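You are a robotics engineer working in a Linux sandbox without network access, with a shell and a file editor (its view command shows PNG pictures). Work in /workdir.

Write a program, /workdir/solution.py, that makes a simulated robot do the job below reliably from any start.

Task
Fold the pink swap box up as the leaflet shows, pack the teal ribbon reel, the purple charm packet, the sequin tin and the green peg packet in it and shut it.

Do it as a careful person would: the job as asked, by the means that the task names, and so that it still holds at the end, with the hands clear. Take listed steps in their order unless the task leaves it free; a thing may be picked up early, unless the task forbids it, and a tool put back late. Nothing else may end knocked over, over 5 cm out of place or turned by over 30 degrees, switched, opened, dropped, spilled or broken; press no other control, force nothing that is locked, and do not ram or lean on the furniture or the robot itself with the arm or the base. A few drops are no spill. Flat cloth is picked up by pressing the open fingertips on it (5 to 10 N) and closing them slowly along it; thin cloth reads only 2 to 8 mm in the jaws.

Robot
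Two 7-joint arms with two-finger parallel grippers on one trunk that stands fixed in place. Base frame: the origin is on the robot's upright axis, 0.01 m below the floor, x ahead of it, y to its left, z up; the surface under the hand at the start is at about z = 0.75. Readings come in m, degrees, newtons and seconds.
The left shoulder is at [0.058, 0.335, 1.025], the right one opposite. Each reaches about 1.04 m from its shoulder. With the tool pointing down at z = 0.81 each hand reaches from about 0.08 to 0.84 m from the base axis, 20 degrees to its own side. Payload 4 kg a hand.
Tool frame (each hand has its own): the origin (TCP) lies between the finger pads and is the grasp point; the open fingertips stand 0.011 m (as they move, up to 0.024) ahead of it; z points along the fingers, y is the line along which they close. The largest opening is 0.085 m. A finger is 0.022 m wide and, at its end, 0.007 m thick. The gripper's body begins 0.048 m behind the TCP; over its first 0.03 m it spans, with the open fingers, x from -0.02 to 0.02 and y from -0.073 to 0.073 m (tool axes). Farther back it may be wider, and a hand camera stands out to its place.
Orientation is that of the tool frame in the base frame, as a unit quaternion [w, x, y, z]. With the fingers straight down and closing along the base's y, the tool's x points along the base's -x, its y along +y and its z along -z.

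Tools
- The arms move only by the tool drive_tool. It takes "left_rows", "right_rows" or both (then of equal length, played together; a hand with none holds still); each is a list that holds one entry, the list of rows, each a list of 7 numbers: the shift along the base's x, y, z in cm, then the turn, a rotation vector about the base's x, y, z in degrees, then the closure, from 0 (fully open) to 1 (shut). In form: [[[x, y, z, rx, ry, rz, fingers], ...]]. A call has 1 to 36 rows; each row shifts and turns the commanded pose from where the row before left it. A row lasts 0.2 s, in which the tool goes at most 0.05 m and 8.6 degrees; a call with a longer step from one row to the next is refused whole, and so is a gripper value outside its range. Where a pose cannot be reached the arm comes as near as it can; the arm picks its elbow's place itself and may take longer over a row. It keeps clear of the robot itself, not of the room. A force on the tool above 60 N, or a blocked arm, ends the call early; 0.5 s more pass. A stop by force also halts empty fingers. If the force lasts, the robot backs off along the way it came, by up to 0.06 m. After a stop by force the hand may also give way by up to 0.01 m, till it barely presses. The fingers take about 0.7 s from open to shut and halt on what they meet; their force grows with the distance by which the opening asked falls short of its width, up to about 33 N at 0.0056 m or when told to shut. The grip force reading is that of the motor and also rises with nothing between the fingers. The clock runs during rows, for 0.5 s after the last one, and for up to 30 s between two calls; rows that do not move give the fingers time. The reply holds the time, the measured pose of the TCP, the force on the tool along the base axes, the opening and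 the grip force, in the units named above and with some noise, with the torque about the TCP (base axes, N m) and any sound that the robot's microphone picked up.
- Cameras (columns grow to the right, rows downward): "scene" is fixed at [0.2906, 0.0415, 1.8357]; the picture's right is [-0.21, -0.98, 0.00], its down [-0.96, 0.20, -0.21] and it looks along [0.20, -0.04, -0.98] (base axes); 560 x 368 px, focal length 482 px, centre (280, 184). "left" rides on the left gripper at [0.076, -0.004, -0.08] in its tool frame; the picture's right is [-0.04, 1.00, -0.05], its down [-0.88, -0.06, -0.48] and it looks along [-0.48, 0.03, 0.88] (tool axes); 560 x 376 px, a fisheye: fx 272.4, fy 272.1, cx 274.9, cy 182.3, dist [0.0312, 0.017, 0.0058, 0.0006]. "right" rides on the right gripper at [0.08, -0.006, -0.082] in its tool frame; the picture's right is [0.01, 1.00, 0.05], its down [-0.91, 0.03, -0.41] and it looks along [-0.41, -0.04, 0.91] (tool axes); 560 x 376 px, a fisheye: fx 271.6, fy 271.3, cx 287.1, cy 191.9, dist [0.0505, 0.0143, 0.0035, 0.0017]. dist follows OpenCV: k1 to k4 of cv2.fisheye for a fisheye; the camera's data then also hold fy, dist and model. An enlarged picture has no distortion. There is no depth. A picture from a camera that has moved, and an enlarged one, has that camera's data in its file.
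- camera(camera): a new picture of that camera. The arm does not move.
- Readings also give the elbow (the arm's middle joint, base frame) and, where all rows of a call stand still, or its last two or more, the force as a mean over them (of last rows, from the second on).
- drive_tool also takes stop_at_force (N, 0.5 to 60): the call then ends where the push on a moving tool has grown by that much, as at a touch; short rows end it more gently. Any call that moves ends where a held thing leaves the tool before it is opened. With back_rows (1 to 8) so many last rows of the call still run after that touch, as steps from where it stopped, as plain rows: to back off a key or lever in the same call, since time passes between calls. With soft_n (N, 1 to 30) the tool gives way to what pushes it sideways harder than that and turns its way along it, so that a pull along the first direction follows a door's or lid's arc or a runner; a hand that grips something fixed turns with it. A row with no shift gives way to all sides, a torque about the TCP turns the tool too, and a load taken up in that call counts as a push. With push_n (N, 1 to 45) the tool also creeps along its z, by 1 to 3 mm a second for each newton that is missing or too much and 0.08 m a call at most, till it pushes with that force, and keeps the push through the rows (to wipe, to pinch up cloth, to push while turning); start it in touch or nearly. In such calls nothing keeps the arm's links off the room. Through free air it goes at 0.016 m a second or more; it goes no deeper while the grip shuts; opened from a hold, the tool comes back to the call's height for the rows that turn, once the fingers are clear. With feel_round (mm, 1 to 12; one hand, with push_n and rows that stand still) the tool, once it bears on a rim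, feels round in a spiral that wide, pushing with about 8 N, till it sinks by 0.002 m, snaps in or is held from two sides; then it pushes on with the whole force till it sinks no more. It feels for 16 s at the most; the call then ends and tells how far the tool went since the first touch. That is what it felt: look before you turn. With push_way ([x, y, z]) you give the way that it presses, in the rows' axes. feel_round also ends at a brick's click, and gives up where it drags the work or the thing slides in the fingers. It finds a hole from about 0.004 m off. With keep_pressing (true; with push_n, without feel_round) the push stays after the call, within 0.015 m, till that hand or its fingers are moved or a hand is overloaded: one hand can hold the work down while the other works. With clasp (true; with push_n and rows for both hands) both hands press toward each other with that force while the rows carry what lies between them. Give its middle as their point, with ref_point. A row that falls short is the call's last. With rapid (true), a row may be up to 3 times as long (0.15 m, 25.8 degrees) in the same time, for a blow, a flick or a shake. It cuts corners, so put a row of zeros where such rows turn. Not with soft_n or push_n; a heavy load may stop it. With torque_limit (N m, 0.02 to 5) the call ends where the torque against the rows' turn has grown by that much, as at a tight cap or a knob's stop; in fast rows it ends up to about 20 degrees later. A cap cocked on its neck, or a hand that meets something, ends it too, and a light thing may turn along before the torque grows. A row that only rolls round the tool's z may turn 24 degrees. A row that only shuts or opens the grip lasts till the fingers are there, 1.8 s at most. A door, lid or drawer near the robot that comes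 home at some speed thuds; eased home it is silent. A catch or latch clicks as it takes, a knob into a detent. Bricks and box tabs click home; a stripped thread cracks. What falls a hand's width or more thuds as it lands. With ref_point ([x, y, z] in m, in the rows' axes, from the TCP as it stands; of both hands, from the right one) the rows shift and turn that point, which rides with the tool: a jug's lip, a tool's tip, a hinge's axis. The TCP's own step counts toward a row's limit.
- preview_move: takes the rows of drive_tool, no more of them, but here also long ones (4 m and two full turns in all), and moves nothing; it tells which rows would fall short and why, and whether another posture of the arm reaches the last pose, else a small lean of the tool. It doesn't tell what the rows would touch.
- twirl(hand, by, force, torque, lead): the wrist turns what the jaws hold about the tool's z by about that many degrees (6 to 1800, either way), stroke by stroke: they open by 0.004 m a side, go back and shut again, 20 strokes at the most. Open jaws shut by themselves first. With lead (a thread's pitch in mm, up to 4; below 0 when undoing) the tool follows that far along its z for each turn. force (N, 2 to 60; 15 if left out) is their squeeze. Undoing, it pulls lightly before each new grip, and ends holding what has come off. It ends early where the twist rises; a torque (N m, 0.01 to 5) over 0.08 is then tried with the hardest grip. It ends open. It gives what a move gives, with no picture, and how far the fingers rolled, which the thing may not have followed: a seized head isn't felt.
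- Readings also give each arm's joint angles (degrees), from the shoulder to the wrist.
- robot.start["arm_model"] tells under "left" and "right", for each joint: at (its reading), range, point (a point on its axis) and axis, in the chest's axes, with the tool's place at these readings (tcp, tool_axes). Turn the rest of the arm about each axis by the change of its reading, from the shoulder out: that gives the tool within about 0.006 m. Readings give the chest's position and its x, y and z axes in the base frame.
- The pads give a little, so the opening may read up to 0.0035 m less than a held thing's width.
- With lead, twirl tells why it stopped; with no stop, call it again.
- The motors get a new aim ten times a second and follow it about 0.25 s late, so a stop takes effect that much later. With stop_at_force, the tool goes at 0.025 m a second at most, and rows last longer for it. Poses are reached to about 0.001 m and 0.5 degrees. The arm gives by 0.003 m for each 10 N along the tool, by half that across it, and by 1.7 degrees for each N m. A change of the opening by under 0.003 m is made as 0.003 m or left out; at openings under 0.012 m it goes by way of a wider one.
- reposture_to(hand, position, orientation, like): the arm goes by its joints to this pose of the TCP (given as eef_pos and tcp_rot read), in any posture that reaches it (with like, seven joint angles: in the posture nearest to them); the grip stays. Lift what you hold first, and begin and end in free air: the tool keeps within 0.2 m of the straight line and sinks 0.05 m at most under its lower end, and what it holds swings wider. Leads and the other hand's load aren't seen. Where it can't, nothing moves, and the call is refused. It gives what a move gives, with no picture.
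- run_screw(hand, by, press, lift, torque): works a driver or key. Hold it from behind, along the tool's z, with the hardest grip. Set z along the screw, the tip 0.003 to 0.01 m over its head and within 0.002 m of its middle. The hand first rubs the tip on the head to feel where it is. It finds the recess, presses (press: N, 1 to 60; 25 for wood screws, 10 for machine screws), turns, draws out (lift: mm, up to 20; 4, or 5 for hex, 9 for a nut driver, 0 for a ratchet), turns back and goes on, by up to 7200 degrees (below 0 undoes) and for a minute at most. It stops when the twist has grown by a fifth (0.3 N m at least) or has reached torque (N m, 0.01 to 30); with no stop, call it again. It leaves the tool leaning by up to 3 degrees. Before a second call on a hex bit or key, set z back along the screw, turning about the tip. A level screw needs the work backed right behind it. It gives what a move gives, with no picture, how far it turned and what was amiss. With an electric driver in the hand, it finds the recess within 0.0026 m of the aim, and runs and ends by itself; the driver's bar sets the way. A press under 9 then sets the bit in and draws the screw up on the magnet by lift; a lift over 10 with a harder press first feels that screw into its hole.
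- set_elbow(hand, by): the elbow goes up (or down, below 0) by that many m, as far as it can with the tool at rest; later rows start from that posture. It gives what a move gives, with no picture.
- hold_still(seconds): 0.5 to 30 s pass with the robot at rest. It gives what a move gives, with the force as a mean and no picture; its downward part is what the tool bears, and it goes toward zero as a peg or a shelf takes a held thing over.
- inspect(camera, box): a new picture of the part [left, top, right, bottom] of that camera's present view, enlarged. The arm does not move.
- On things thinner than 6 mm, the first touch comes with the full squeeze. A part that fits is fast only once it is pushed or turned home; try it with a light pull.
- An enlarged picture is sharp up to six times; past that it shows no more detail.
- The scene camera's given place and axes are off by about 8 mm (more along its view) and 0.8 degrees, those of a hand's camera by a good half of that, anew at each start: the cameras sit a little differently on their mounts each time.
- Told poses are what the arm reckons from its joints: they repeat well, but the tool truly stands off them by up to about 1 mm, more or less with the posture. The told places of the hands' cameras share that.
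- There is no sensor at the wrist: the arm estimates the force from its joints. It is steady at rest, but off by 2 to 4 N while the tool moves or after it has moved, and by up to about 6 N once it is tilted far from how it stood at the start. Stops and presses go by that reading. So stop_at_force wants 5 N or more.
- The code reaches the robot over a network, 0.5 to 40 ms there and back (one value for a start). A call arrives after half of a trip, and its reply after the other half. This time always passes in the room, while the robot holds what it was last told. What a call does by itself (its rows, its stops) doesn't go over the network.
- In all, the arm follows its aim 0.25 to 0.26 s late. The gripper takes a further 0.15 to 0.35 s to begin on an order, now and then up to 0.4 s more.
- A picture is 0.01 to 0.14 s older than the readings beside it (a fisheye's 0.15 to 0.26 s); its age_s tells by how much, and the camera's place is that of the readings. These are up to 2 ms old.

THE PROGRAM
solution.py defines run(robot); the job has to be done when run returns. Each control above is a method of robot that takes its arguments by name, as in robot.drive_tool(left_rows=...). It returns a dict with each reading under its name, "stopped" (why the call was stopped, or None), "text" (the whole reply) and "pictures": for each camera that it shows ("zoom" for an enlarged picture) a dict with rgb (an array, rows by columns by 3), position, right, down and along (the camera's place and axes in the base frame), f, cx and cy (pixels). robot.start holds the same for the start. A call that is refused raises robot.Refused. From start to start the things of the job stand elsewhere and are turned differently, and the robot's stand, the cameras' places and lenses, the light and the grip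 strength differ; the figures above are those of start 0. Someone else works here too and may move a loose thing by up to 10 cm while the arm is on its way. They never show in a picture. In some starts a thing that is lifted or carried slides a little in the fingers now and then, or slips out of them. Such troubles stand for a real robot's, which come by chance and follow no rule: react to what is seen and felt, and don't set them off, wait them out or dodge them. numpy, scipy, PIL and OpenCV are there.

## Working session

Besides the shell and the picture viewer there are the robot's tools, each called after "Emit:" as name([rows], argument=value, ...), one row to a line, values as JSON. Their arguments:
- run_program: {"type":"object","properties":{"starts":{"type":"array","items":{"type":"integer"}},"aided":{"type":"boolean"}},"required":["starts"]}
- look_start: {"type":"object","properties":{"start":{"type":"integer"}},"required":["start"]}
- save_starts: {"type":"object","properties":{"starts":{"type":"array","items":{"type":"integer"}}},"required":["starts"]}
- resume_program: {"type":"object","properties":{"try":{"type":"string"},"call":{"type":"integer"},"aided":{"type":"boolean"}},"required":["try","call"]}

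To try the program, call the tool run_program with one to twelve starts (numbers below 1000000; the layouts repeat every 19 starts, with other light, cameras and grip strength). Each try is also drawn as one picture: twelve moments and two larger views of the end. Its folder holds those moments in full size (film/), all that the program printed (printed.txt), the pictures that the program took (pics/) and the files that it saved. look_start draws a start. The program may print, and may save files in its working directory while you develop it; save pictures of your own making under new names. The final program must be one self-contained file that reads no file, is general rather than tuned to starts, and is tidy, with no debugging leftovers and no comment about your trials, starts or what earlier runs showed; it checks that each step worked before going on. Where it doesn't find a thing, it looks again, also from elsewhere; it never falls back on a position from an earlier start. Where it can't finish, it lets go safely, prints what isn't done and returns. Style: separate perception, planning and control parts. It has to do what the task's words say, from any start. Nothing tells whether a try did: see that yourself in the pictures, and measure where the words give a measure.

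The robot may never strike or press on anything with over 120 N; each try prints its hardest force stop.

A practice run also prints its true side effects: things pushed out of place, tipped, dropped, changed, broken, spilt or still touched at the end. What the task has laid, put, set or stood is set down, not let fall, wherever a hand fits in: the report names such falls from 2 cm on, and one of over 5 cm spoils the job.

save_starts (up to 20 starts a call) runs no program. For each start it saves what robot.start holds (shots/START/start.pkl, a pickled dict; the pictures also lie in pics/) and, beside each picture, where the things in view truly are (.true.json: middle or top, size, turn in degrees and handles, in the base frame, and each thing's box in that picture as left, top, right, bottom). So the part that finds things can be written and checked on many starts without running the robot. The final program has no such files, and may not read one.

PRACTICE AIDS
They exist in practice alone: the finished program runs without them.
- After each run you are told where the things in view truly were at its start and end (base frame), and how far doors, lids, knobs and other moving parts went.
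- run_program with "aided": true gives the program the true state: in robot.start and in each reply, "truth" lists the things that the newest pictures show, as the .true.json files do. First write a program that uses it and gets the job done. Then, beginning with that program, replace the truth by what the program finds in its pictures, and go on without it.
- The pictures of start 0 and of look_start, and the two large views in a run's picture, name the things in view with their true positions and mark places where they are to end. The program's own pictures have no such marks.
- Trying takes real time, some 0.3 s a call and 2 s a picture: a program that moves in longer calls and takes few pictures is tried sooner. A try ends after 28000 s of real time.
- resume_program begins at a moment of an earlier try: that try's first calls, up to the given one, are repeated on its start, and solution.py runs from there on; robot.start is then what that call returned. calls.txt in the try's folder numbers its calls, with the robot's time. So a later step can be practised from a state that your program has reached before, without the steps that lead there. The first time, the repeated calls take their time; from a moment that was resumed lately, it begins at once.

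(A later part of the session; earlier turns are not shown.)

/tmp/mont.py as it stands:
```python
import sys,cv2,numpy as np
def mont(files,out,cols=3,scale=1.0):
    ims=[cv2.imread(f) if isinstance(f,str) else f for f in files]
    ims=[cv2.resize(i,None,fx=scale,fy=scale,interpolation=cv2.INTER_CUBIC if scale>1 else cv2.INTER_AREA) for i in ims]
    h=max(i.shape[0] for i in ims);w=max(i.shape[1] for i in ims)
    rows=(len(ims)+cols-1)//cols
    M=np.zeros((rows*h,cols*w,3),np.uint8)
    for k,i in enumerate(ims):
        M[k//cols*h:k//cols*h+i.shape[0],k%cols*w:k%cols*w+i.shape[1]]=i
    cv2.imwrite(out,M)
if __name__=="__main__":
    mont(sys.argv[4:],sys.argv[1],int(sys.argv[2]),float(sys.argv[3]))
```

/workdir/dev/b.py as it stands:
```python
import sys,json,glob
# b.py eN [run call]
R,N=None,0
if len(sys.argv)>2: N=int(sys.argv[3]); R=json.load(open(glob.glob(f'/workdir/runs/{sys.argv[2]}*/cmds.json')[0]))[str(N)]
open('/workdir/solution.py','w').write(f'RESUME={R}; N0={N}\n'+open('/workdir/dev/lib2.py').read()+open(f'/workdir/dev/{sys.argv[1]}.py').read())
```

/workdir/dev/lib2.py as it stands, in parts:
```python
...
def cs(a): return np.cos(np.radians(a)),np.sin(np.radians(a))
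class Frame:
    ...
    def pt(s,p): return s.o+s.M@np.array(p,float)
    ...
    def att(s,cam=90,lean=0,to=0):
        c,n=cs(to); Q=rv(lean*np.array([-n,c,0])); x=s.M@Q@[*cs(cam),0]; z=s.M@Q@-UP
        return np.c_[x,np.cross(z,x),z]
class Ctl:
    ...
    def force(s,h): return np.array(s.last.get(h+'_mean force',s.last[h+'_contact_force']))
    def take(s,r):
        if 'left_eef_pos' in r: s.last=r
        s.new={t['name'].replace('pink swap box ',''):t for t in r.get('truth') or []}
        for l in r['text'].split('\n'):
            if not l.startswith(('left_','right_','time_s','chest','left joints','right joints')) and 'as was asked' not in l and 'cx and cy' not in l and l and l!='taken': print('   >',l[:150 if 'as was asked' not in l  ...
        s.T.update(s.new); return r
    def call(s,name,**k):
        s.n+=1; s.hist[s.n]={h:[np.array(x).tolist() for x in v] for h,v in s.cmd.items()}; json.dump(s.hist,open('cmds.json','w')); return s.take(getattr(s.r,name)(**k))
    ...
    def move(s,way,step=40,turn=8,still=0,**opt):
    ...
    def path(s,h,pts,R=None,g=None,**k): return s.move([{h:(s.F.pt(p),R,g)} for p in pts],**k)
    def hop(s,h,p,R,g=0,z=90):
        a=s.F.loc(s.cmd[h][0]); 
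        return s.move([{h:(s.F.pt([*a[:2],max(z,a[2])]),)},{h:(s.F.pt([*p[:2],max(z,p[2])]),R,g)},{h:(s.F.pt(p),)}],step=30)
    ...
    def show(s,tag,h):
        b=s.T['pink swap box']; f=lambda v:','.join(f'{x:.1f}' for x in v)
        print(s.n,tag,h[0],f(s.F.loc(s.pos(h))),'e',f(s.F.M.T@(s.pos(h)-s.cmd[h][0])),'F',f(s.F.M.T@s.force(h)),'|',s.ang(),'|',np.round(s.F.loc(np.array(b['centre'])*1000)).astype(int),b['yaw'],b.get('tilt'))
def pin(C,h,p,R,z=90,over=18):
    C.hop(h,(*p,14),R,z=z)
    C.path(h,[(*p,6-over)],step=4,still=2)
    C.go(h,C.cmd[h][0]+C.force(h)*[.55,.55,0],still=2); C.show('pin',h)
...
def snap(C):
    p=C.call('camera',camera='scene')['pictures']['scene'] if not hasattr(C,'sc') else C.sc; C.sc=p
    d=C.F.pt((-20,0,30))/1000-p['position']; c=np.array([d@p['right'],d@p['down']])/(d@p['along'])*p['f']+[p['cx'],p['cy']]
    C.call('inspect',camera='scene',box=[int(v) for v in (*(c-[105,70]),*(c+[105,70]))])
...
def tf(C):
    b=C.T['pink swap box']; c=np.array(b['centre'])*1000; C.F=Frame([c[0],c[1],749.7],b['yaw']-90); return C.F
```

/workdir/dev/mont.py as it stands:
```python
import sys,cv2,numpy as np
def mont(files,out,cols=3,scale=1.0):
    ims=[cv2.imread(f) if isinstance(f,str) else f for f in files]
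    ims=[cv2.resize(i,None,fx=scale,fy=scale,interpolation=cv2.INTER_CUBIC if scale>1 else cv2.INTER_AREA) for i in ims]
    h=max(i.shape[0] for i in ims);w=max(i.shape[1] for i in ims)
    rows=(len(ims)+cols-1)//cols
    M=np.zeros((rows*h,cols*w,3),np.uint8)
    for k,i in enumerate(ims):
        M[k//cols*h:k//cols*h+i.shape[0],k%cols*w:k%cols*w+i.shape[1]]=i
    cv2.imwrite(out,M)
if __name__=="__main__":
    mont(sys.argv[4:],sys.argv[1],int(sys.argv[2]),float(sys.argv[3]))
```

```bash
cd /workdir && cat dev/geo.py && cat dev/cam.py
```

```text
import numpy as np, pickle
from scipy.spatial.transform import Rotation as Rot
from scipy.spatial import cKDTree
def rv(v): return Rot.from_rotvec(np.radians(v)).as_matrix()
def boxpts(x0,x1,y0,y1,d0,d1,s=4):
    g=np.stack(np.meshgrid(*[np.linspace(a,b,max(2,int(abs(b-a)/s)+1)) for a,b in((x0,x1),(y0,y1),(-d0,-d1))],indexing='ij'),-1)
    m=np.ones(g.shape[:3],bool); m[1:-1,1:-1,1:-1]=False
    return g[m]
def hand(gap=0):
    h=gap/2; b=np.interp(gap,[0,25,51,70,85],[0,1,3.5,8,13]); P=[]
    ey=np.interp(gap,[0,51,85],[56,62,63]); ed=np.interp(gap,[0,51,85],[87,100,111])
    for s in(1,-1):
        P+=[boxpts(-11,11,s*h,s*(h+6.5),b,b+37),boxpts(-8,8,s*(h+6),s*(h+13),b+6,b+42),boxpts(-15,15,s*h,s*(h+17),b+40,b+52)]
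        for t in np.linspace(0,1,12):
            y=(h+24)*(1-t)+ey*t; d=(b+50)*(1-t)+ed*t; P.append(boxpts(-14,14,s*(y-5.5),s*(y+5.5),d-5.5,d+5.5))
    P+=[boxpts(-20,20,-42,42,85,125),boxpts(-56,-28,-15,15,107,144),boxpts(64,96,-22,22,108,139),boxpts(30,75,-46,46,162,190)]
    a=np.linspace(0,2*np.pi,48)
    for d in range(125,380,5): r=38 if d<290 else 47; P.append(np.c_[r*np.cos(a),r*np.sin(a),-d+0*a])
    return np.vstack(P)
def att(cam=90,lean=0,to=0):
    c,t=np.radians([cam,to]); x=np.array([np.cos(c),np.sin(c),0]); z=np.array([0,0,-1.])
    return rv(lean*np.array([-np.sin(t),np.cos(t),0]))@np.c_[x,np.cross(z,x),z]
def rect(a,b,w): return [(a,-w),(b,-w),(b,w),(a,w)]
PAN={'floor':(None,None,None,rect(-86.7,86.6,81.5)),
 'front':('floor',(86.6,0),(1,0),rect(86.6,134.6,81.5)),'top':('front',(134.6,0),(1,0),rect(134.6,141.3,78.5)),
 'inner':('top',(141.3,0),(1,0),[(141.3,-78.5),(188,-75.5),(188,75.5),(141.3,78.5)]),
 'back':('floor',(-86.7,0),(-1,0),rect(-134.5,-86.7,81.5)),'lid':('back',(-134.5,0),(-1,0),rect(-297.5,-134.5,76.9)),
 'flap':('lid',(-297.5,0),(-1,0),[(-336.5,-60),(-297.5,-71),(-297.5,71),(-336.5,60)])}
for s,n in((1,'N'),(-1,'F')):
    m=lambda P:[(a,s*b) for a,b in P]
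    PAN['side'+n]=('floor',(0,s*81.5),(0,s),m([(-83.2,81.5),(83.2,81.5),(83.2,130),(-83.2,130)]))
    PAN['fear'+n]=('side'+n,(83.2,0),(1,0),m([(83.2,84),(142,84),(142,117.5),(126,128.5),(83.2,128.5)]))
    PAN['bear'+n]=('side'+n,(-83.2,0),(-1,0),m([(-83.2,84),(-137.5,84),(-137.5,117.5),(-120,128.5),(-83.2,128.5)]))
    PAN['wing'+n]=('lid',(0,s*76.9),(0,s),m([(-141,76.9),(-143.5,87),(-153,98),(-167,108),(-184,115),(-276,115),(-291,76.9)]))
def fold(name,P,ang):
    while PAN[name][0]:
        par,p,o,_=PAN[name]; p=np.array([*p,1.6]); P=(P-p)@rv(ang.get(name,0)*np.array([o[1],-o[0],0])).T+p; name=par
    return P
import cv2
_c={}
def panelpts(ang,names=None):
    out=[]
    for n in names or PAN:
        if n not in _c:
            Q=np.array(PAN[n][3],np.float32); lo,hi=Q.min(0),Q.max(0)
            _c[n]=np.array([(a,b,1.6) for a in np.linspace(lo[0],hi[0],int((hi[0]-lo[0])/3)+2) for b in np.linspace(lo[1],hi[1],int((hi[1]-lo[1])/3)+2) if cv2.pointPolygonTest(Q,(float(a),float(b)),True)>-.01])
        out.append(fold(n,_c[n],ang))
    return np.vstack(out)
def put(p,R,gap=0): return hand(gap)@R.T+np.array(p,float)
def dist(A,B): return cKDTree(A).query(B)[0].min()
AM=pickle.load(open('/workdir/shots/0/start.pkl','rb'))['arm_model']
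def fk(h,q):
    m=AM[h]; R=np.eye(3); t=np.array([0,0,1.0248]); pts=[];ax=[]
    for p,a,d in zip(m['point'],m['axis'],np.array(q)-m['at']):
        p=np.array(p);a=np.array(a); pts.append(R@p+t); ax.append(R@a); Q=rv(a*d); t=t+R@(p-Q@p); R=R@Q
    return R@m['tcp']+t,R@np.array(m['tool_axes']).T,np.array(pts),np.array(ax)
import numpy as np, cv2, json, pickle
def project(p, P):
    P=np.asarray(P,float)-np.asarray(p['position'])
    x=P@np.asarray(p['right']);y=P@np.asarray(p['down']);z=P@np.asarray(p['along'])
    if p.get('model')=='fisheye':
        r=np.hypot(x,y)+1e-12;th=np.arctan2(r,z);k=p['dist']
        d=th*(1+k[0]*th**2+k[1]*th**4+k[2]*th**6+k[3]*th**8)
        return np.stack([p['cx']+p['f']*d*x/r,p['cy']+p['fy']*d*y/r],-1)
    z=np.where(z>1e-3,z,1e-3)
    return np.stack([p['cx']+p['f']*x/z,p['cy']+p.get('fy',p['f'])*y/z],-1)
def load(f):
    p=json.load(open(f[:-4]+'.json'));p['rgb']=cv2.imread(f)[...,::-1].copy();return p
def ortho(p,o,a,b,ra,rb,res):
    A,B=np.meshgrid(np.arange(ra[0],ra[1],res),np.arange(rb[0],rb[1],res))
    P=np.asarray(o)+A[...,None]*np.asarray(a)+B[...,None]*np.asarray(b)
    uv=(project(p,P)-0.5).astype(np.float32)
    return cv2.remap(p['rgb'],uv[...,0],uv[...,1],cv2.INTER_LINEAR)
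def truth(s):
    T={}
    for c in ['scene','left','right']:
        for t in json.load(open(f'/workdir/shots/{s}/pics/000_{c}.true.json'))['things']: T[t['name'].replace('pink swap box ','')]=t
    return T
```

```bash
cd /workdir && for f in e8 e9_front_ok e10 e11 e12 e13 e16 e15; do echo "#### $f"; cat dev/$f.py; done
```

```text
#### e8
def run(robot):
    C=Ctl(robot); F=C.F=Frame([480,58.4,749.7],93.57); A,B=F.A,F.B
    home(C)
    pin(C,A,(15,0),F.att(270,38,0))
    for s in(-1,1): raise_panel(C,B,(-25,s*81.5),90*s,48.5,270,165,18,z=70)
    F=C.F=Frame([482,57.6,749.7],93.6)
    for s in(1,-1): ear(C,B,-1,s,F.att(270),150,z=70)
    C.hop(B,(-150,0,100),F.att(270,30,180))
    C.hop(A,(150,0,100),F.att(270))
    pin(C,B,(-25,0),F.att(270,30,180))
    for s in(1,-1): ear(C,A,1,s,F.att(270),145,z=70)
    C.hop(A,(200,0,100),F.att(270)); C.show('end',A)
    snap(C)
    arc=front(C,A)
    C.path(A,[arc(72,a) for a in(90,75,60)]+[(160,0,55)]); C.show('rest',A)
    for w in [(160,62,25,34),(110,66,25,34),(85,68,25,34),(68,63,20,34),(60,52,15,34),(57,35,5,34),(64,25,0,26),(72,18,0,17),(77,14,0,11)]:
        C.go(A,*jaw(C,*w),step=6,still=2); C.show('tuck',A)
        if w[1]==35: snap(C)
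    snap(C); C.call('camera',camera=A)
#### e9_front_ok
def scoop(C,u,z,L,G):
    c,n=cs(L); return jaw(C,u-G*c,z+G*n,L,G)
def run(robot):
    C=Ctl(robot); F=C.F=Frame([482,60,749.7],93.9); A,B=F.A,F.B; h=A
    arc=lambda r,a,dz=0: (137+6.5+r*cs(a)[0],0,1.6+r*cs(a)[1]+dz)
    C.hop(h,arc(55,0,8),F.att(270,3,0),z=40)
    C.path(h,[arc(55,0,-3),arc(49.5,0,-3),arc(37,0,-4)],step=3,still=1); C.show('edge',h)
    C.path(h,[arc(37+a/13,a,-1) for a in range(0,61,4)],step=4); C.show('lifted',h)
    C.path(h,[arc(58,50),arc(65,25)],step=8); C.show('off',h)
    L,G=42,36
    C.move([{h:scoop(C,200,14,L,G)}]); C.move([{h:scoop(C,192,5,L,G)},{h:scoop(C,172,5,L,G)}],step=5); C.show('under',h)
    P=lambda r,a:{h:scoop(C,85.5+r*cs(a)[0],1.6+r*cs(a)[1],L,G)}
    C.move([P(np.interp(a,[3,50],[86,72]),a) for a in range(5,51,5)],step=8); C.show('up',h)
    C.move([P(72,a) for a in range(55,96,5)],step=8,still=5); C.show('up',h)
    C.move([P(72,a) for a in (80,65,50)]+[P(110,35)],step=12); C.show('rest',h)
    C.path(h,[(185,0,50)],R=F.att(270,15,0),g=0,still=2)
    for p in [[(140,0,46),(115,0,60),(95,0,65)],[(80,0,63)],[(75,0,57)],[(72,0,52)],[(64,0,50)],[(63,0,43)],[(63,0,37)],[(66,0,53),(77,0,55)],[(77,0,42)],[(77,0,33)]]:
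        C.path(h,p,R=F.att(270,15 if p[0][0]>78 else 0,0),step=5); C.show('top',h)
    snap(C); C.call('camera',camera=A)
    C.path(h,[(77,0,58),(95,0,66),(115,0,62),(160,0,55)],step=10); C.show('rest',h)
#### e10
def run(robot):
    C=Ctl(robot); F=C.F=Frame([483,59.6,749.7],94.5); A,B=F.A,F.B; h=A
    C.move([{h:jaw(C,*w)} for w in [(140,66,25,42),(100,68,25,42),(70,64,20,42),(53,50,15,42),(48,33,5,42)]],step=6); C.show('t',A)
    for w in [(53,24,0,36),(60,19,0,29),(66,17,0,23),(71,18,0,18),(75,20,0,14),(78,21,0,11),(80,21,0,7),(80,11,0,7),(80,17,0,7),(75,17,0,17),(70,17,0,27)]:
        C.go(A,*jaw(C,*w),step=6,still=2); C.show('tuck %.1f %.0f'%(C.last[A+'_finger_gap']*1000,C.last[A+'_grasp_force']),A)
        if w[3] in(11,): C.call('camera',camera=A)
    C.call('camera',camera=A)
#### e11
def jawd(C,u,z,L,G,d):
    c,n=cs(L); b=np.interp(G,[0,25,51,70,85],[0,1,3.5,8,13])
    return C.F.pt((u+d*(-G/2*c-b*n),0,z+G/2*n-b*c)),C.F.att(270,L,90-90*d),G
def run(robot):
    C=Ctl(robot); F=C.F=Frame([483,61.6,749.7],94.5); A,B=F.A,F.B; h=A
    C.path(h,[(84,0,66)]); C.go(h,g=0,still=3); C.show('out',h)
    for z in (50,46,42,38):
        C.path(h,[(80,0,z)],step=4,still=2); C.show('seat',h)
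    C.path(h,[(80,0,70)]); C.show('seated',h); C.call('camera',camera=A)
    C.path(B,[(-25,0,70)],step=10); C.hop(B,(-340,0,70),F.att(270,3,180),z=70); C.show('free',B)
    pin(C,A,(0,0),F.att(270,25,0),z=70)
    h=B
    arc=lambda r,a,dz=0: (-297.5-6.5-r*cs(a)[0],0,1.6+r*cs(a)[1]+dz)
    C.hop(h,arc(45,0,8),F.att(270,3,180),z=40)
    C.path(h,[arc(45,0,-3),arc(39,0,-3),arc(27,0,-4)],step=3,still=1); C.show('edge',h)
    C.path(h,[arc(27+a/13,a,-1) for a in range(0,61,4)],step=4); C.show('lifted',h)
    C.path(h,[arc(48,50),arc(55,25)],step=8); C.show('off',h)
    snap(C)
    L,G=42,36
    C.move([{h:jawd(C,-352,14,L,G,-1)}]); C.move([{h:jawd(C,-344,5,L,G,-1)},{h:jawd(C,-322,5,L,G,-1)}],step=5); C.show('under',h)
    P=lambda r,a:{h:jawd(C,-86.7-r*cs(a)[0],1.6+r*cs(a)[1],L,G,-1)}
    C.move([P(np.interp(a,[1,30],[235,222]),a) for a in range(1,31,3)],step=10); C.show('up',h)
    C.move([P(np.interp(a,[30,60],[222,205]),a) for a in range(33,61,3)],step=12); C.show('up',h)
    C.move([P(205,a) for a in range(63,97,3)],step=12); C.show('up',h)
    snap(C)
    C.move([P(205,a) for a in range(90,35,-5)],step=20); C.show('rest',h)
    snap(C)
#### e12
def jawd(C,u,z,L,G,d):
    c,n=cs(L); b=np.interp(G,[0,25,51,70,85],[0,1,3.5,8,13])
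    return C.F.pt((u+d*(-G/2*c-b*n),0,z+G/2*n-b*c)),C.F.att(270,L,90-90*d),G
def run(robot):
    C=Ctl(robot); F=C.F=Frame([483,61.6,749.7],94.5); A,B=F.A,F.B; h=A
    C.hop(B,F.loc(np.array([490,-336,800])),F.att(180-94.5-12+180),g=70,z=100)
    C.go(B,np.array([490,-336,749.7]),step=15); C.go(B,g=29,still=4); C.go(B,np.array([490,-336,800])); C.go(B,np.array([450,-500,800])); C.go(B,np.array([450,-500,750]),step=10); C.go(B,g=60,still=3); C.go(B,np.array([450,-500,820]))
    h=B
    arc=lambda r,a,dz=0: (-297.5-6.5-r*cs(a)[0],0,1.6+r*cs(a)[1]+dz)
    C.hop(h,arc(45,0,8),F.att(270,3,180),z=40)
    C.path(h,[arc(45,0,-3),arc(39,0,-3),arc(27,0,-4)],step=3,still=1); C.show('edge',h)
    C.path(h,[arc(27+a/13,a,-1) for a in range(0,61,4)],step=4); C.show('lifted',h)
    C.path(h,[arc(48,50),arc(55,25)],step=8); C.show('off',h)
    snap(C)
    L,G=42,36
    C.move([{h:jawd(C,-352,14,L,G,-1)}]); C.move([{h:jawd(C,-344,5,L,G,-1)},{h:jawd(C,-322,5,L,G,-1)}],step=5); C.show('under',h)
    P=lambda r,a:{h:jawd(C,-86.7-r*cs(a)[0],1.6+r*cs(a)[1],L,G,-1)}
    C.move([P(np.interp(a,[1,30],[235,222]),a) for a in range(1,31,3)],step=10); C.show('up',h)
    C.move([P(np.interp(a,[30,60],[222,205]),a) for a in range(33,61,3)],step=12); C.show('up',h)
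    C.move([P(205,a) for a in range(63,97,3)],step=12); C.show('up',h)
    snap(C)
    C.move([P(205,a) for a in range(90,35,-5)],step=20); C.show('rest',h)
    snap(C)
#### e13
def run(robot):
    C=Ctl(robot); F=C.F=Frame([483,65,749.7],94.7); A,B=F.A,F.B; h=B
    def hold(b,l,L,G=0,depth=20):
        p=np.array([-86.7,1.6])+sum(r*np.array([-cs(a)[0],cs(a)[1]]) for r,a in((47.8,b),(163,b+l),(39-depth,90-L)))
        return {h:(F.pt((p[0],0,p[1])),F.att(270,L,180),G)}
    C.move([hold(0,45,25,36)],step=8); C.move([hold(0,45,25)],still=4); C.show('pinch',h)
    C.move([hold(a,45-a,25) for a in range(5,46,5)],step=8); C.show('straight',h)
    C.move([hold(a,0,np.interp(a,[45,93],[25,-15])) for a in range(48,94,3)],step=12,still=10); C.show('up',h)
    snap(C)
    C.move([hold(a,0,np.interp(a,[0,45,93],[0,10,-15])) for a in range(90,-1,-5)],step=20); C.show('flat',h)
    C.path(A,[(0,0,70)],step=10); C.show('A off',A)
    pin(C,A,(-190,0),F.att(270,33,0),z=70)
    C.go(h,g=30,still=2); C.path(h,[(-297,0,60)]); C.show('flap rest',h)
    arc=lambda r,a: (-297.5-9-r*cs(a)[0],0,1.6+r*cs(a)[1])
    C.hop(h,arc(45,25),F.att(270,8,180),z=60)
    C.path(h,[arc(28,a) for a in np.linspace(30,160,14)],step=8); C.call('hold_still',seconds=10); C.show('flap over',h)
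    C.path(h,[arc(28,a) for a in np.linspace(160,50,8)],step=12); C.show('flap rest',h)
    for s in(-1,1): raise_panel(C,B,(-235,s*76.9),90*s,38,270,165,12,z=70)
    C.hop(h,(-350,0,70),F.att(270,45,180),z=70); C.show('wings',h)
    snap(C)
    C.path(A,[(-190,0,10),(-170,0,60),(-120,0,100),(0,0,100)],step=10); C.show('A off',A)
    snap(C)
#### e16
def wing(C,h,s,u0,final,hold):
    F=C.F
    def P(w,r=27,z=158,x=0):
        c,n=cs(w); nrm=np.array([-c,s*n,0]); W=np.arange(-20,161,20)
        if s>0: t=np.interp(w,[60,160],[90,30]); R=F.att(t+180,42,t); off=np.interp(w,W,[21,14,14,12,11,11,11,10,9,10])
        else: R=F.att(np.interp(w,[20,120],[270,350]),np.interp(w,[30,120],[15,25]),0); off=np.interp(w,W,[20,19,20,20,19,17,16,15,13,12])
        return {h:(F.pt(np.array((u0+r*n,s*(76.9+r*c),z))+(off+x)*nrm),R,0)}
    C.move([{h:(F.pt((60,s*140,158)),P(0)[h][1],0)},{h:(F.pt((u0-40,s*140,158)),)},P(0,x=16)],step=25); C.show('behind',h); print(C.last[h+'_joint angles'])
    for a,b in((0,20),(30,80),(90,final)):
        C.move([P(w) for w in np.linspace(a,b,(b-a)//10+1)],step=8); C.show('w',h); C.show('B %.1f'%(C.last[F.B+'_finger_gap']*1000),F.B)
    C.call('hold_still',seconds=hold)
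    C.move([P(w) for w in np.linspace(final,55,8)]+[{h:(F.pt((60,s*140,158)),)}],step=15); C.show('rest',h)
def tf(C):
    b=C.T['pink swap box']; c=np.array(b['centre'])*1000; C.F=Frame([c[0],c[1],749.7],b['yaw']-90); return C.F
def run(robot):
    C=Ctl(robot); F=C.F=Frame([482,63,749.7],94.2); A,B=F.A,F.B; h=B
    wing(C,A,1,-83,165,10)
    C.go(B,g=14,still=1); C.path(B,[(-84,5,186)],R=F.att(270,30,90),step=6); C.go(B,g=0,still=3); C.show('regrip',B)
    wing(C,A,-1,-83,165,10); snap(C)
    p=C.cmd[B][0]; F=tf(C); u=F.loc(p)[0]
    pin(C,A,(0,0),F.att(270,30,0),z=90)
    C.go(B,g=14,still=1); C.path(B,[(u,0,212)],R=F.att(270),step=6); C.go(B,g=0,still=3); C.show('regrip',B)
    C.call('camera',camera=A); C.call('camera',camera=B)
#### e15
def tf(C):
    b=C.T['pink swap box']; c=np.array(b['centre'])*1000; return Frame([c[0],c[1],C.z],b['yaw']-90)
def run(robot):
    C=Ctl(robot); C.z=C.T['pink swap box']['centre'][2]*1000-1.5; F=C.F=tf(C); A,B=F.A,F.B
    home(C)
    both=lambda F,z:{A:(F.pt((40,0,z)),F.att(270,15,0),0),B:(F.pt((-215,0,z)),F.att(270,15,180),0)}
    C.move([both(F,60),both(F,12)],step=30); C.move([both(F,-3)],step=4); C.show('press',A); C.show('press',B)
    G=Frame([470,80*F.side,C.z],90*F.side); y0=np.degrees(np.arctan2(F.M[1,0],F.M[0,0]))
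    C.move([both(Frame(F.o+(G.o-F.o)*t,y0+(90*F.side-y0)*t),-3) for t in np.linspace(0,1,9)[1:]],step=12,still=2); C.F=G; C.show('dragged',A); C.show('dragged',B)
    C.move([both(G,60)],step=10); C.show('off',A)
    C.path(A,[(40,0,8)]); C.path(A,[(40,0,-8)],step=2,stop_at_force=6); C.z=C.pos(A)[2]-3.1; print('z',C.z-G.o[2])
    F=C.F=tf(C); C.hop(A,(100,0,80),F.att(270))
    pin(C,B,(-15,0),F.att(270,38,180))
    h=A; w=48.5
    arc=lift(C,h,(25,-81.5),-90,w,F.att(270,2,-90),11,70); C.show('off',h)
    C.path(h,[arc(w+2,0),arc(w-8,0)]+[arc(w-11,a) for a in np.linspace(10,90,9)],step=7); C.show('90',h)
    C.path(h,[arc(w-11,a) for a in np.linspace(100,150,6)],step=7); C.show('over',h)
    for t in(0,10,30):
        if t: C.path(h,[arc(w-11,a) for a in np.linspace(40,150,9)],step=12); C.call('hold_still',seconds=t); C.show('over',h)
        C.path(h,[arc(w-11,a) for a in np.linspace(150,40,9)],step=12); C.show('rest',h)
```

View /workdir/start0/pics/000_scene.png

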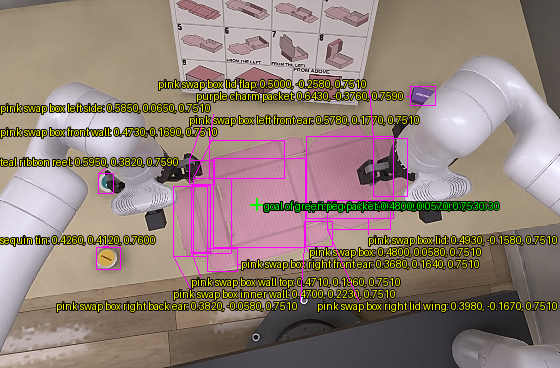

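```bash
cd /workdir && ls runs/040_start0 runs/040_start0/pics runs/040_start0/film v | head -120; nproc; free -g; python3 -c "import mujoco" ; pip list 2>/dev/null | head -50
```

```text
runs/040_start0:
calls.txt
cmds.json
film
film.png
log.pkl
pics
printed.txt
solution.py

runs/040_start0/film:
00_458s.png
01_458s.png
02_486s.png
03_486s.png
04_486s.png
05_486s.png
06_512s.png
07_512s.png
08_539s.png
09_539s.png
10_539s.png
11_539s.png

runs/040_start0/pics:
227_right.json
227_right.png
236_scene.json
236_scene.png
237_zoom.json
237_zoom.png
249_left.json
249_left.png
259_left.json
259_left.png
271_zoom.json
271_zoom.png
272_left.json
272_left.png

v:
a.png
b.png
2
               total        used        free      shared  buff/cache   available
Mem:               3           0           3           0           0           3
Swap:              0           0           0
```

```bash
cd /workdir && tail -22 runs/032_start0/printed.txt | cut -c1-230; tail -3 runs/032_start0/calls.txt | cut -c1-200
```

```text
140 flap rest r -322.4,-2.7,20.6 e 2.1,-2.7,-2.5 F 1.4,-1.1,0.7 | lflap=96 | [2 1 1] -175.0 0
142 edge r -234.0,-125.1,0.6 e 1.0,-12.2,4.0 F -0.3,-13.7,3.1 |  | [3 1 1] -176.0 0
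143 lifted r -235.6,-116.2,21.7 e -0.6,-11.6,2.5 F -1.8,-14.0,1.6 | llwing=32 | [3 1 1] -177.0 0
144 off r -232.4,-138.0,2.7 e 2.6,-2.1,-1.9 F -0.9,-0.3,-0.5 | llwing=10 | [3 1 1] -177.0 0
146 over r -232.5,-63.9,10.3 e 2.5,-2.1,1.7 F 1.9,0.0,6.3 | iwall=96 llwing=157 | [3 1 2] -177.0 0
147 rest r -232.9,-103.4,22.6 e 2.1,-2.0,-2.4 F 0.0,-0.9,-0.5 | llwing=94 | [3 1 1] -177.0 0
149 edge r -233.2,118.5,2.4 e 1.8,5.6,5.8 F -0.6,14.9,23.3 | iwall=96 | [ 3 -1  2] -176.0 0
150 lifted r -233.6,101.7,16.7 e 1.4,-2.9,-2.5 F 0.8,-0.9,-0.4 |  | [ 3 -1  2] -176.0 0
151 off r -233.6,133.6,1.7 e 1.4,-2.3,-2.9 F 0.5,-0.3,0.6 |  | [ 3 -1  2] -176.0 0
152 missed r -233.2,59.7,6.4 e 1.8,-2.2,-2.2 F 0.3,-0.9,0.3 |  | [ 5 -1  1] -173.0 0
154 edge r -232.8,118.5,0.5 e 2.2,5.6,3.9 F 1.8,13.6,18.3 |  | [ 5 -1  1] -173.0 0
155 lifted r -235.7,113.0,12.8 e -0.7,8.3,-6.4 F -0.2,13.3,-1.7 | rlwing=18 | [5 2 1] -172.0 0
156 off r -233.2,133.1,1.3 e 1.8,-2.8,-3.3 F 0.4,-1.2,1.0 | rlwing=4 | [5 2 1] -172.0 0
157 missed r -232.5,55.6,10.2 e 2.5,-6.2,1.6 F 0.4,-1.5,8.0 | rlwing=155 | [5 4 2] -171.0 0
159 edge r -233.1,117.5,0.4 e 1.9,4.6,3.8 F 0.5,13.3,20.7 | rlwing=78 | [5 6 2] -171.0 0
160 lifted r -233.2,100.9,16.7 e 1.8,-3.8,-2.5 F 0.2,0.2,-0.5 |  | [5 6 2] -171.0 0
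161 off r -233.3,132.7,1.9 e 1.7,-3.2,-2.7 F 1.1,-0.6,-0.6 |  | [5 6 2] -171.0 0
162 missed r -232.8,56.6,9.0 e 2.2,-5.2,0.4 F 0.5,0.2,7.3 | rlwing=159 | [5 6 2] -171.0 0
163 over r -232.6,56.5,8.4 e 2.4,-5.3,-0.2 F 0.2,-0.3,6.5 | rlwing=162 | [5 6 2] -171.0 0
164 rest r -233.5,98.2,22.0 e 1.5,-3.2,-3.0 F 0.4,-0.4,-0.4 | rlwing=97 | [5 6 2] -171.0 0
165 wings r -348.5,-3.0,67.5 e 1.5,-3.0,-2.5 F 1.6,-3.2,-0.3 |  | [5 6 2] -171.0 0
167 A off l 0.9,-0.8,100.4 e 0.9,-0.8,0.4 F -0.2,1.2,-1.9 | fwall=89 lfear=90 wtop=83 | [ 4 11  1] -171.0 0
166 439.1 s inspect
167 445.3 s drive_tool
168 445.3 s inspect
```

```bash
cd /workdir && cat runs/039_start0/printed.txt | cut -c1-200 | tail -32; cat dev/last.sh; python3 -c "
import numpy, scipy, cv2, sys; print(numpy.__version__, scipy.__version__, cv2.__version__, sys.version)"
```

```text
196 palm r -105.0,-3.0,37.0 e -1.0,-3.0,-1.7 F -6.4,-0.7,1.9 | bwall=90 fwall=90 iwall=85 lbear=90 lfear=91 llwing=88 lid=56 lflap=46 rbear=90 wtop=94 | [2 0 1] -176.0 0
197 palm r -106.6,-3.5,43.1 e -0.3,-3.5,0.2 F -5.4,0.2,5.0 | lfear=90 lid=69 lflap=45 | [1 0 1] -176.0 0
198 out r -104.2,-3.1,41.0 e 2.0,-3.1,-1.9 F -1.2,0.8,2.9 | fwall=89 lid=70 rlwing=91 | [5 1 1] -176.0 0
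200 near l 100.8,-1.2,105.3 e 1.1,-1.2,-1.3 F 2.0,2.2,-2.2 |  | [5 1 1] -176.0 0
201 tuck l 87.2,-1.6,90.4 e 1.3,-1.6,-1.1 F 1.1,0.2,-2.1 | lid=73 lflap=49 | [5 1 1] -176.0 0
202 tuck l 81.4,-1.5,85.7 e 1.4,-1.5,-1.4 F 2.8,2.5,-0.8 | lid=77 lflap=48 | [5 1 1] -176.0 0
203 tuck l 74.4,-1.5,83.5 e 1.3,-1.5,-1.5 F -0.2,1.9,-2.0 | lid=79 lflap=47 | [6 1 1] -176.0 0
204 tuck l 68.5,-1.6,83.8 e 1.6,-1.6,-1.3 F -0.5,2.2,-0.5 |  | [6 1 1] -176.0 0
205 palm r -104.5,-3.3,41.4 e 1.6,-3.3,-2.5 F -1.3,1.8,3.3 | lid=84 | [7 1 1] -176.0 0
205 A l 71.2,-1.5,70.6 e 0.7,-1.5,-1.3 F 0.9,0.1,-1.0 |  | [7 1 1] -176.0 0
206 palm r -105.0,-3.0,43.2 e 1.6,-3.0,-2.2 F -1.7,1.8,3.3 | lid=87 lflap=22 | [7 1 1] -176.0 0
206 A l 73.0,-1.9,60.0 e 0.6,-1.9,1.3 F -0.3,1.8,6.3 |  | [7 1 1] -176.0 0
207 palm r -104.9,-3.0,44.6 e 1.1,-3.0,-1.1 F -2.6,1.7,6.1 | lflap=21 | [7 1 1] -176.0 0
209 A off l 110.3,-1.8,60.1 e 0.3,-1.8,0.1 F -1.3,2.1,2.2 | lfear=90 lflap=22 | [44  0  2] -175.0 0
211 B off r -137.7,-2.9,57.0 e 2.3,-2.9,-3.0 F 1.0,-2.3,-0.6 | lside=90 rlwing=91 | [44  0  1] -175.0 0
213 press l 63.2,-2.0,69.3 e 1.2,-2.0,-0.7 F 0.7,0.6,-1.8 | bwall=87 lid=86 lflap=36 | [26 -1  1] -176.0 0
214 press l 65.1,-2.3,56.3 e 1.1,-2.3,1.3 F 2.0,1.2,3.4 | bwall=88 lid=90 lflap=20 | [25 -1  1] -176.0 0
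215 press l 64.1,-2.4,52.7 e 0.1,-2.4,2.7 F 0.7,1.7,6.7 | bwall=87 lid=92 lflap=-3 | [25 -1  1] -176.0 0
216 press l 64.4,-2.4,50.1 e 0.4,-2.4,5.1 F 0.4,4.1,14.0 | lid=93 lflap=-31 | [25 -1  1] -176.0 0
218 end l 201.1,-2.7,99.3 e 1.1,-2.7,-0.7 F 1.0,-0.3,-2.6 | bwall=49 lbear=87 llwing=84 lid=51 rbear=87 | [27 -1  1] -176.0 0
#!/bin/bash
# last.sh N cols scale: montage of the last N pictures of the newest run
d=$(ls -d /workdir/runs/* | tail -1); python3 /workdir/dev/mont.py /workdir/v/a.png ${2:-2} ${3:-1} $(ls $d/pics/*.png | tail -$1)
2.3.5 1.16.1 4.12.0 3.13.15 (main, Aug  5 2026, 12:25:43) [GCC 15.3.0]
```

```bash
cd /workdir && sed -i "s/'left joints','right joints'))/'left joints','right joints','stops so far'))/" dev/lib2.py && cat > dev/e22.py <<'E'
def palm(C,lean,press=0,d=16):
    c,n=cs(lean); k=13-press
    return {C.F.B:(C.F.pt((-88.2-k*c-d*n,0,50+k*n-d*c)),C.F.att(270,lean,0),0)}
def run(robot):
    C=Ctl(robot); F=tf(C); A,B=F.A,F.B; h=B
    C.hop(A,(84,0,60),F.att(270,10,0)); C.path(A,[(84,0,42)],step=4,still=2); C.show('seat',A)
    pin(C,A,(-30,0),F.att(270,38,35),z=80)
    def hold(a,L,G=0,e=10,x=0):
        p=np.array([-86.7,1.6])+sum(r*np.array([-cs(a)[0],cs(a)[1]]) for r,a in((210.8+x,a),(e,90-L)))
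        return {h:(F.pt((p[0],0,p[1])),F.att(270,L,180),G)}
    C.move([hold(0,0,25,70),hold(0,0,25)],step=12); C.move([hold(0,0)],still=4); C.show('pinch',B)
    C.move([hold(a,-a*.92,x=4) for a in range(5,31,5)],step=12); C.show('up',B)
    C.move([hold(a,-a*.92,x=5) for a in range(35,66,5)],step=12); C.call('hold_still',seconds=10); C.show('up',B); C.show('A',A); print(C.last[B+'_joint angles'])
    snap(C)
    C.move([hold(a,-a*.92) for a in range(60,34,-5)],step=20); C.move([hold(35,-35,25)],still=3); C.move([hold(35,-35,25,60)],step=15); C.show('free',B)
    C.hop(B,(-340,0,100),F.att(270,52,180),z=200); C.show('free',h)
    C.path(A,[(0,0,80)],step=10); F=tf(C); C.hop(A,(100,0,36),F.att(270,45,0),z=80); C.path(A,[(92,0,34)],step=5); C.show('A stop',A)
    C.path(B,[(-330,0,20),(-145,0,12)],R=F.att(270,52,180),step=15); C.show('behind',h)
    for p in[(-128,0,15),(-118,0,24),(-106,0,31),(-95,0,35),(-87,0,35)]:
        C.path(B,[p],step=6); C.show('push',h)
        if np.linalg.norm(C.force(B))>20: return
    C.move([palm(C,L,2) for L in(-30,-15,0,10,20)],step=6); C.show('palm',B)
    C.path(A,[(135,0,36)],step=15); C.show('out',B)
    for L in(34,42,46,50):
        C.move([palm(C,L,2)],step=6); C.show('palm',B)
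    C.call('camera',camera=A); snap(C)
E
python3 dev/b.py e22 032 167
```

```text
(no output)
```

Emit:
resume_program(try="032_start0", call=167, aided=true)

```text
start 0: the program ran to its end; ended at 508 s after 33 calls; force stops 0; side effects: swap box lid is still touched; picture: runs/041_start0/film.png
truly, at the start (base frame, m): pink swap box middle [0.48, 0.058, 0.751], turned -176.0 degrees; teal ribbon reel middle [0.595, 0.382, 0.759], turned 146.0 degrees; pink swap box inside top [0.48, 0.057, 0.753], turned -176.0 degrees; purple charm packet middle [0.643, -0.376, 0.759], turned -118.0 degrees; sequin tin middle [0.426, 0.412, 0.76], turned 52.0 degrees; green peg packet middle [0.497, -0.311, 0.758], turned 176.0 degrees; pink swap box wall top middle [0.471, 0.196, 0.751], turned to -0.0 degrees (shut 90.0, open 0.0); pink swap box inner wall middle [0.47, 0.223, 0.751], turned to 0.0 degrees (shut 90.0, open 0.0); pink swap box front wall middle [0.473, 0.169, 0.751], turned to -0.0 degrees (shut 90.0, open 0.0); pink swap box left front ear middle [0.578, 0.177, 0.751], turned to -0.0 degrees (shut 90.0, open 0.0); pink swap box right front ear middle [0.368, 0.164, 0.751], turned to -0.0 degrees (shut 90.0, open 0.0); pink swap box right lid wing middle [0.398, -0.167, 0.751], turned to 0.0 degrees (shut 90.0, open 0.0); pink swap box lid middle [0.493, -0.158, 0.751], turned to 0.0 degrees (shut 90.0, open 0.0); pink swap box left side middle [0.585, 0.065, 0.751], turned to 0.0 degrees (shut 90.0, open 0.0); pink swap box lid flap middle [0.5, -0.258, 0.751], turned to 0.0 degrees (shut 90.0, open 0.0); pink swap box right back ear middle [0.382, -0.058, 0.751], turned to 0.0 degrees (shut 90.0, open 0.0)
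truly, at the end (base frame, m): pink swap box middle [0.465, 0.085, 0.751], turned -171.0 degrees; teal ribbon reel middle [0.595, 0.382, 0.759], turned 146.0 degrees; purple charm packet middle [0.643, -0.376, 0.759], turned -118.0 degrees; green peg packet middle [0.451, -0.498, 0.758], turned 168.0 degrees; pink swap box back wall middle [0.48, 0.0, 0.776], turned to 90.5 degrees (shut 90.0, open 0.0); pink swap box wall top middle [0.452, 0.168, 0.8], turned to 78.2 degrees (shut 90.0, open 0.0); pink swap box front wall middle [0.451, 0.171, 0.776], turned to 89.5 degrees (shut 90.0, open 0.0); pink swap box lid flap middle [0.452, 0.165, 0.818], turned to 77.6 degrees (shut 90.0, open 0.0); pink swap box left back ear middle [0.533, 0.012, 0.776], turned to 90.1 degrees (shut 90.0, open 0.0); pink swap box lid middle [0.466, 0.079, 0.818], turned to 76.5 degrees (shut 90.0, open 0.0); pink swap box left lid wing middle [0.54, 0.099, 0.8], turned to 94.0 degrees (shut 90.0, open 0.0); pink swap box right lid wing middle [0.391, 0.074, 0.8], turned to 96.7 degrees (shut 90.0, open 0.0); pink swap box left side middle [0.546, 0.099, 0.776], turned to 88.6 degrees (shut 90.0, open 0.0); pink swap box right side middle [0.384, 0.072, 0.776], turned to 88.8 degrees (shut 90.0, open 0.0); leaflet middle [0.81, -0.047, 0.883], turned -107.0 degrees
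truly, parts that move: pink swap box wall top turns from 90 (shut) to 0 (open) degrees: -0 at the start, -0 to 93.5 on the way, 78.2 at the end; pink swap box inner wall turns from 90 (shut) to 0 (open) degrees: 0 at the start, 0 to 100.9 on the way, 100.8 at the end; pink swap box front wall turns from 90 (shut) to 0 (open) degrees: -0 at the start, -0 to 90.5 on the way, 89.5 at the end; pink swap box left front ear turns from 90 (shut) to 0 (open) degrees: -0 at the start, -0 to 91 on the way, 89.6 at the end; pink swap box right front ear turns from 90 (shut) to 0 (open) degrees: -0 at the start, -0 to -0 on the way, -0 at the end; pink swap box right lid wing turns from 90 (shut) to 0 (open) degrees: 0 at the start, -0.1 to 161.7 on the way, 96.7 at the end; pink swap box lid turns from 90 (shut) to 0 (open) degrees: 0 at the start, 0 to 76.5 on the way, 76.5 at the end; pink swap box left side turns from 90 (shut) to 0 (open) degrees: 0 at the start, 0 to 89.6 on the way, 88.6 at the end
169 seat l 83.8,-1.1,50.7 e -0.2,-1.1,8.7 F 3.1,4.8,17.8 | fwall=90 iwall=96 lfear=91 llwing=94 lside=89 lid=5 lflap=96 rbear=83 rlwing=97 rside=89 wtop=83 | [0 0 1] -171.0 0
172 pin l -29.4,-1.4,7.4 e -4.5,-4.8,19.4 F 1.3,1.3,31.9 | bwall=2 fwall=89 lbear=78 lfear=90 wtop=84 | [0 0 1] -171.0 0
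174 pinch r -297.8,-3.5,9.3 e -0.3,-3.5,-2.3 F -1.1,-0.8,0.5 | llwing=94 lid=1 lflap=88 | [0 0 1] -171.0 0
175 up r -263.9,-3.5,114.4 e 4.2,-3.5,-3.5 F 5.2,-1.2,-4.6 | bwall=19 lid=17 lflap=81 | [0 0 1] -171.0 0
177 up r -166.8,-3.0,196.6 e 2.4,-3.0,-5.6 F 2.6,-1.1,-7.4 | bwall=56 fwall=90 iwall=99 lbear=86 lid=14 lflap=78 rbear=87 wtop=80 | [0 0 1] -172.0 0
177 A l -30.1,-1.0,7.2 e -5.1,-4.4,19.2 F -0.3,2.0,31.6 |  | [0 0 1] -172.0 0
[51.7, 59.1, -1.7, 53.8, 42.6, 110.4, -45.2]
182 free r -223.9,-2.7,167.7 e 1.1,-2.7,-3.9 F -0.6,0.1,-0.5 | bwall=10 lbear=78 lfear=90 lflap=82 rbear=83 | [0 0 1] -171.0 0
183 free r -338.8,-3.0,96.9 e 1.2,-3.0,-3.1 F 1.2,-3.9,1.0 |  | [0 0 1] -171.0 0
186 A stop l 92.2,0.1,33.3 e 0.2,0.1,-0.7 F -0.1,0.3,-1.6 | llwing=94 lid=14 rlwing=97 | [0 0 1] -171.0 0
187 behind r -143.3,-3.5,8.5 e 1.7,-3.5,-3.5 F 1.4,-3.8,-0.8 | bwall=19 lbear=78 lid=47 rbear=83 | [1 0 1] -171.0 0
188 push r -131.4,-5.9,11.1 e -3.4,-5.9,-3.9 F -5.5,-4.0,0.3 | bwall=21 lfear=91 lid=49 | [ 5 -1  1] -171.0 0
189 push r -125.8,-6.6,18.8 e -7.8,-6.6,-5.2 F -11.9,-4.0,-1.8 | bwall=26 lbear=80 lid=53 | [ 8 -2  3] -171.0 1
190 push r -107.7,-5.4,30.9 e -1.7,-5.4,-0.1 F -5.6,-3.7,6.5 | bwall=60 iwall=101 lbear=87 lid=25 rbear=87 wtop=78 | [ 6 -1  2] -171.0 0
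191 push r -94.8,-5.1,36.7 e 0.2,-5.1,1.7 F -4.0,-3.9,9.8 | bwall=77 lbear=88 rbear=88 | [ 6 -1  1] -171.0 0
192 push r -86.8,-4.8,31.8 e 0.2,-4.8,-3.2 F -2.8,-4.0,0.7 | bwall=90 lbear=90 lid=24 rbear=90 | [ 4 -1  1] -171.0 0
193 palm r -103.7,-4.3,35.9 e 0.3,-4.3,-2.9 F -3.9,0.2,1.4 | lid=56 lflap=82 | [3 0 1] -171.0 0
194 out r -102.0,-4.4,35.2 e 2.0,-4.4,-3.6 F -0.6,1.4,-0.5 | lfear=90 lid=57 | [6 0 1] -171.0 0
195 palm r -104.4,-3.6,39.7 e 1.8,-3.6,-3.2 F -0.3,0.2,1.2 | lid=70 | [7 1 1] -171.0 0
196 palm r -104.1,-3.6,44.3 e 3.0,-3.6,-1.1 F -2.2,2.6,5.8 | lid=76 lflap=78 | [9 2 1] -171.0 0
197 palm r -104.2,-5.0,49.4 e 3.2,-5.0,2.6 F -4.0,4.3,13.5 |  | [9 2 1] -171.0 0
198 palm r -105.0,-5.1,54.9 e 2.5,-5.1,6.7 F -6.3,5.4,21.8 |  | [9 2 1] -171.0 0
```

```bash
cd /workdir && cat > dev/e23.py <<'E'
def palm(C,lean,press=0,d=16):
    c,n=cs(lean); k=13-press
    return {C.F.B:(C.F.pt((-88.2-k*c-d*n,0,50+k*n-d*c)),C.F.att(270,lean,0),0)}
def run(robot):
    C=Ctl(robot); F=tf(C); A,B=F.A,F.B; h=B
    F.o=F.pt((-5,0,0))
    C.path(A,[(135,0,64),(105,0,64)],R=F.att(270,45,0),step=15); C.show('near',A)
    for u in(92,84,78,74): C.path(A,[(u,0,66)],step=5); C.show('push',A)
    C.call('camera',camera=A)
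    for L in(38,42,45):
        C.move([{**palm(C,L,2),A:(F.pt((76,0,60)),)}],step=6); C.show('palm',B)
    C.path(A,[(110,0,64),(140,0,64)],step=10); C.show('A off',A)
    for L in(48,52,55):
        C.move([palm(C,L,2)],step=6); C.show('palm',B)
    C.call('camera',camera=A)
    C.move([palm(C,L,-4) for L in(40,30,15,0,-20)]); C.path(B,[(-160,0,60)]); C.show('B off',B)
    C.call('hold_still',seconds=5); C.show('B off',B)
    C.path(A,[(140,0,120),(62,0,120)],R=F.att(270)); C.path(A,[(62,0,70)],step=8); C.show('press',A)
    for z in(55,50,45,40):
        C.path(A,[(66,0,z)],step=5); C.show('press',A)
    C.path(A,[(66,0,80),(200,0,100)],step=15); C.show('end',A); C.call('hold_still',seconds=20); C.show('end',A)
    C.call('camera',camera=A); snap(C)
E
python3 dev/b.py e23 041 195
```

```text
(no output)
```

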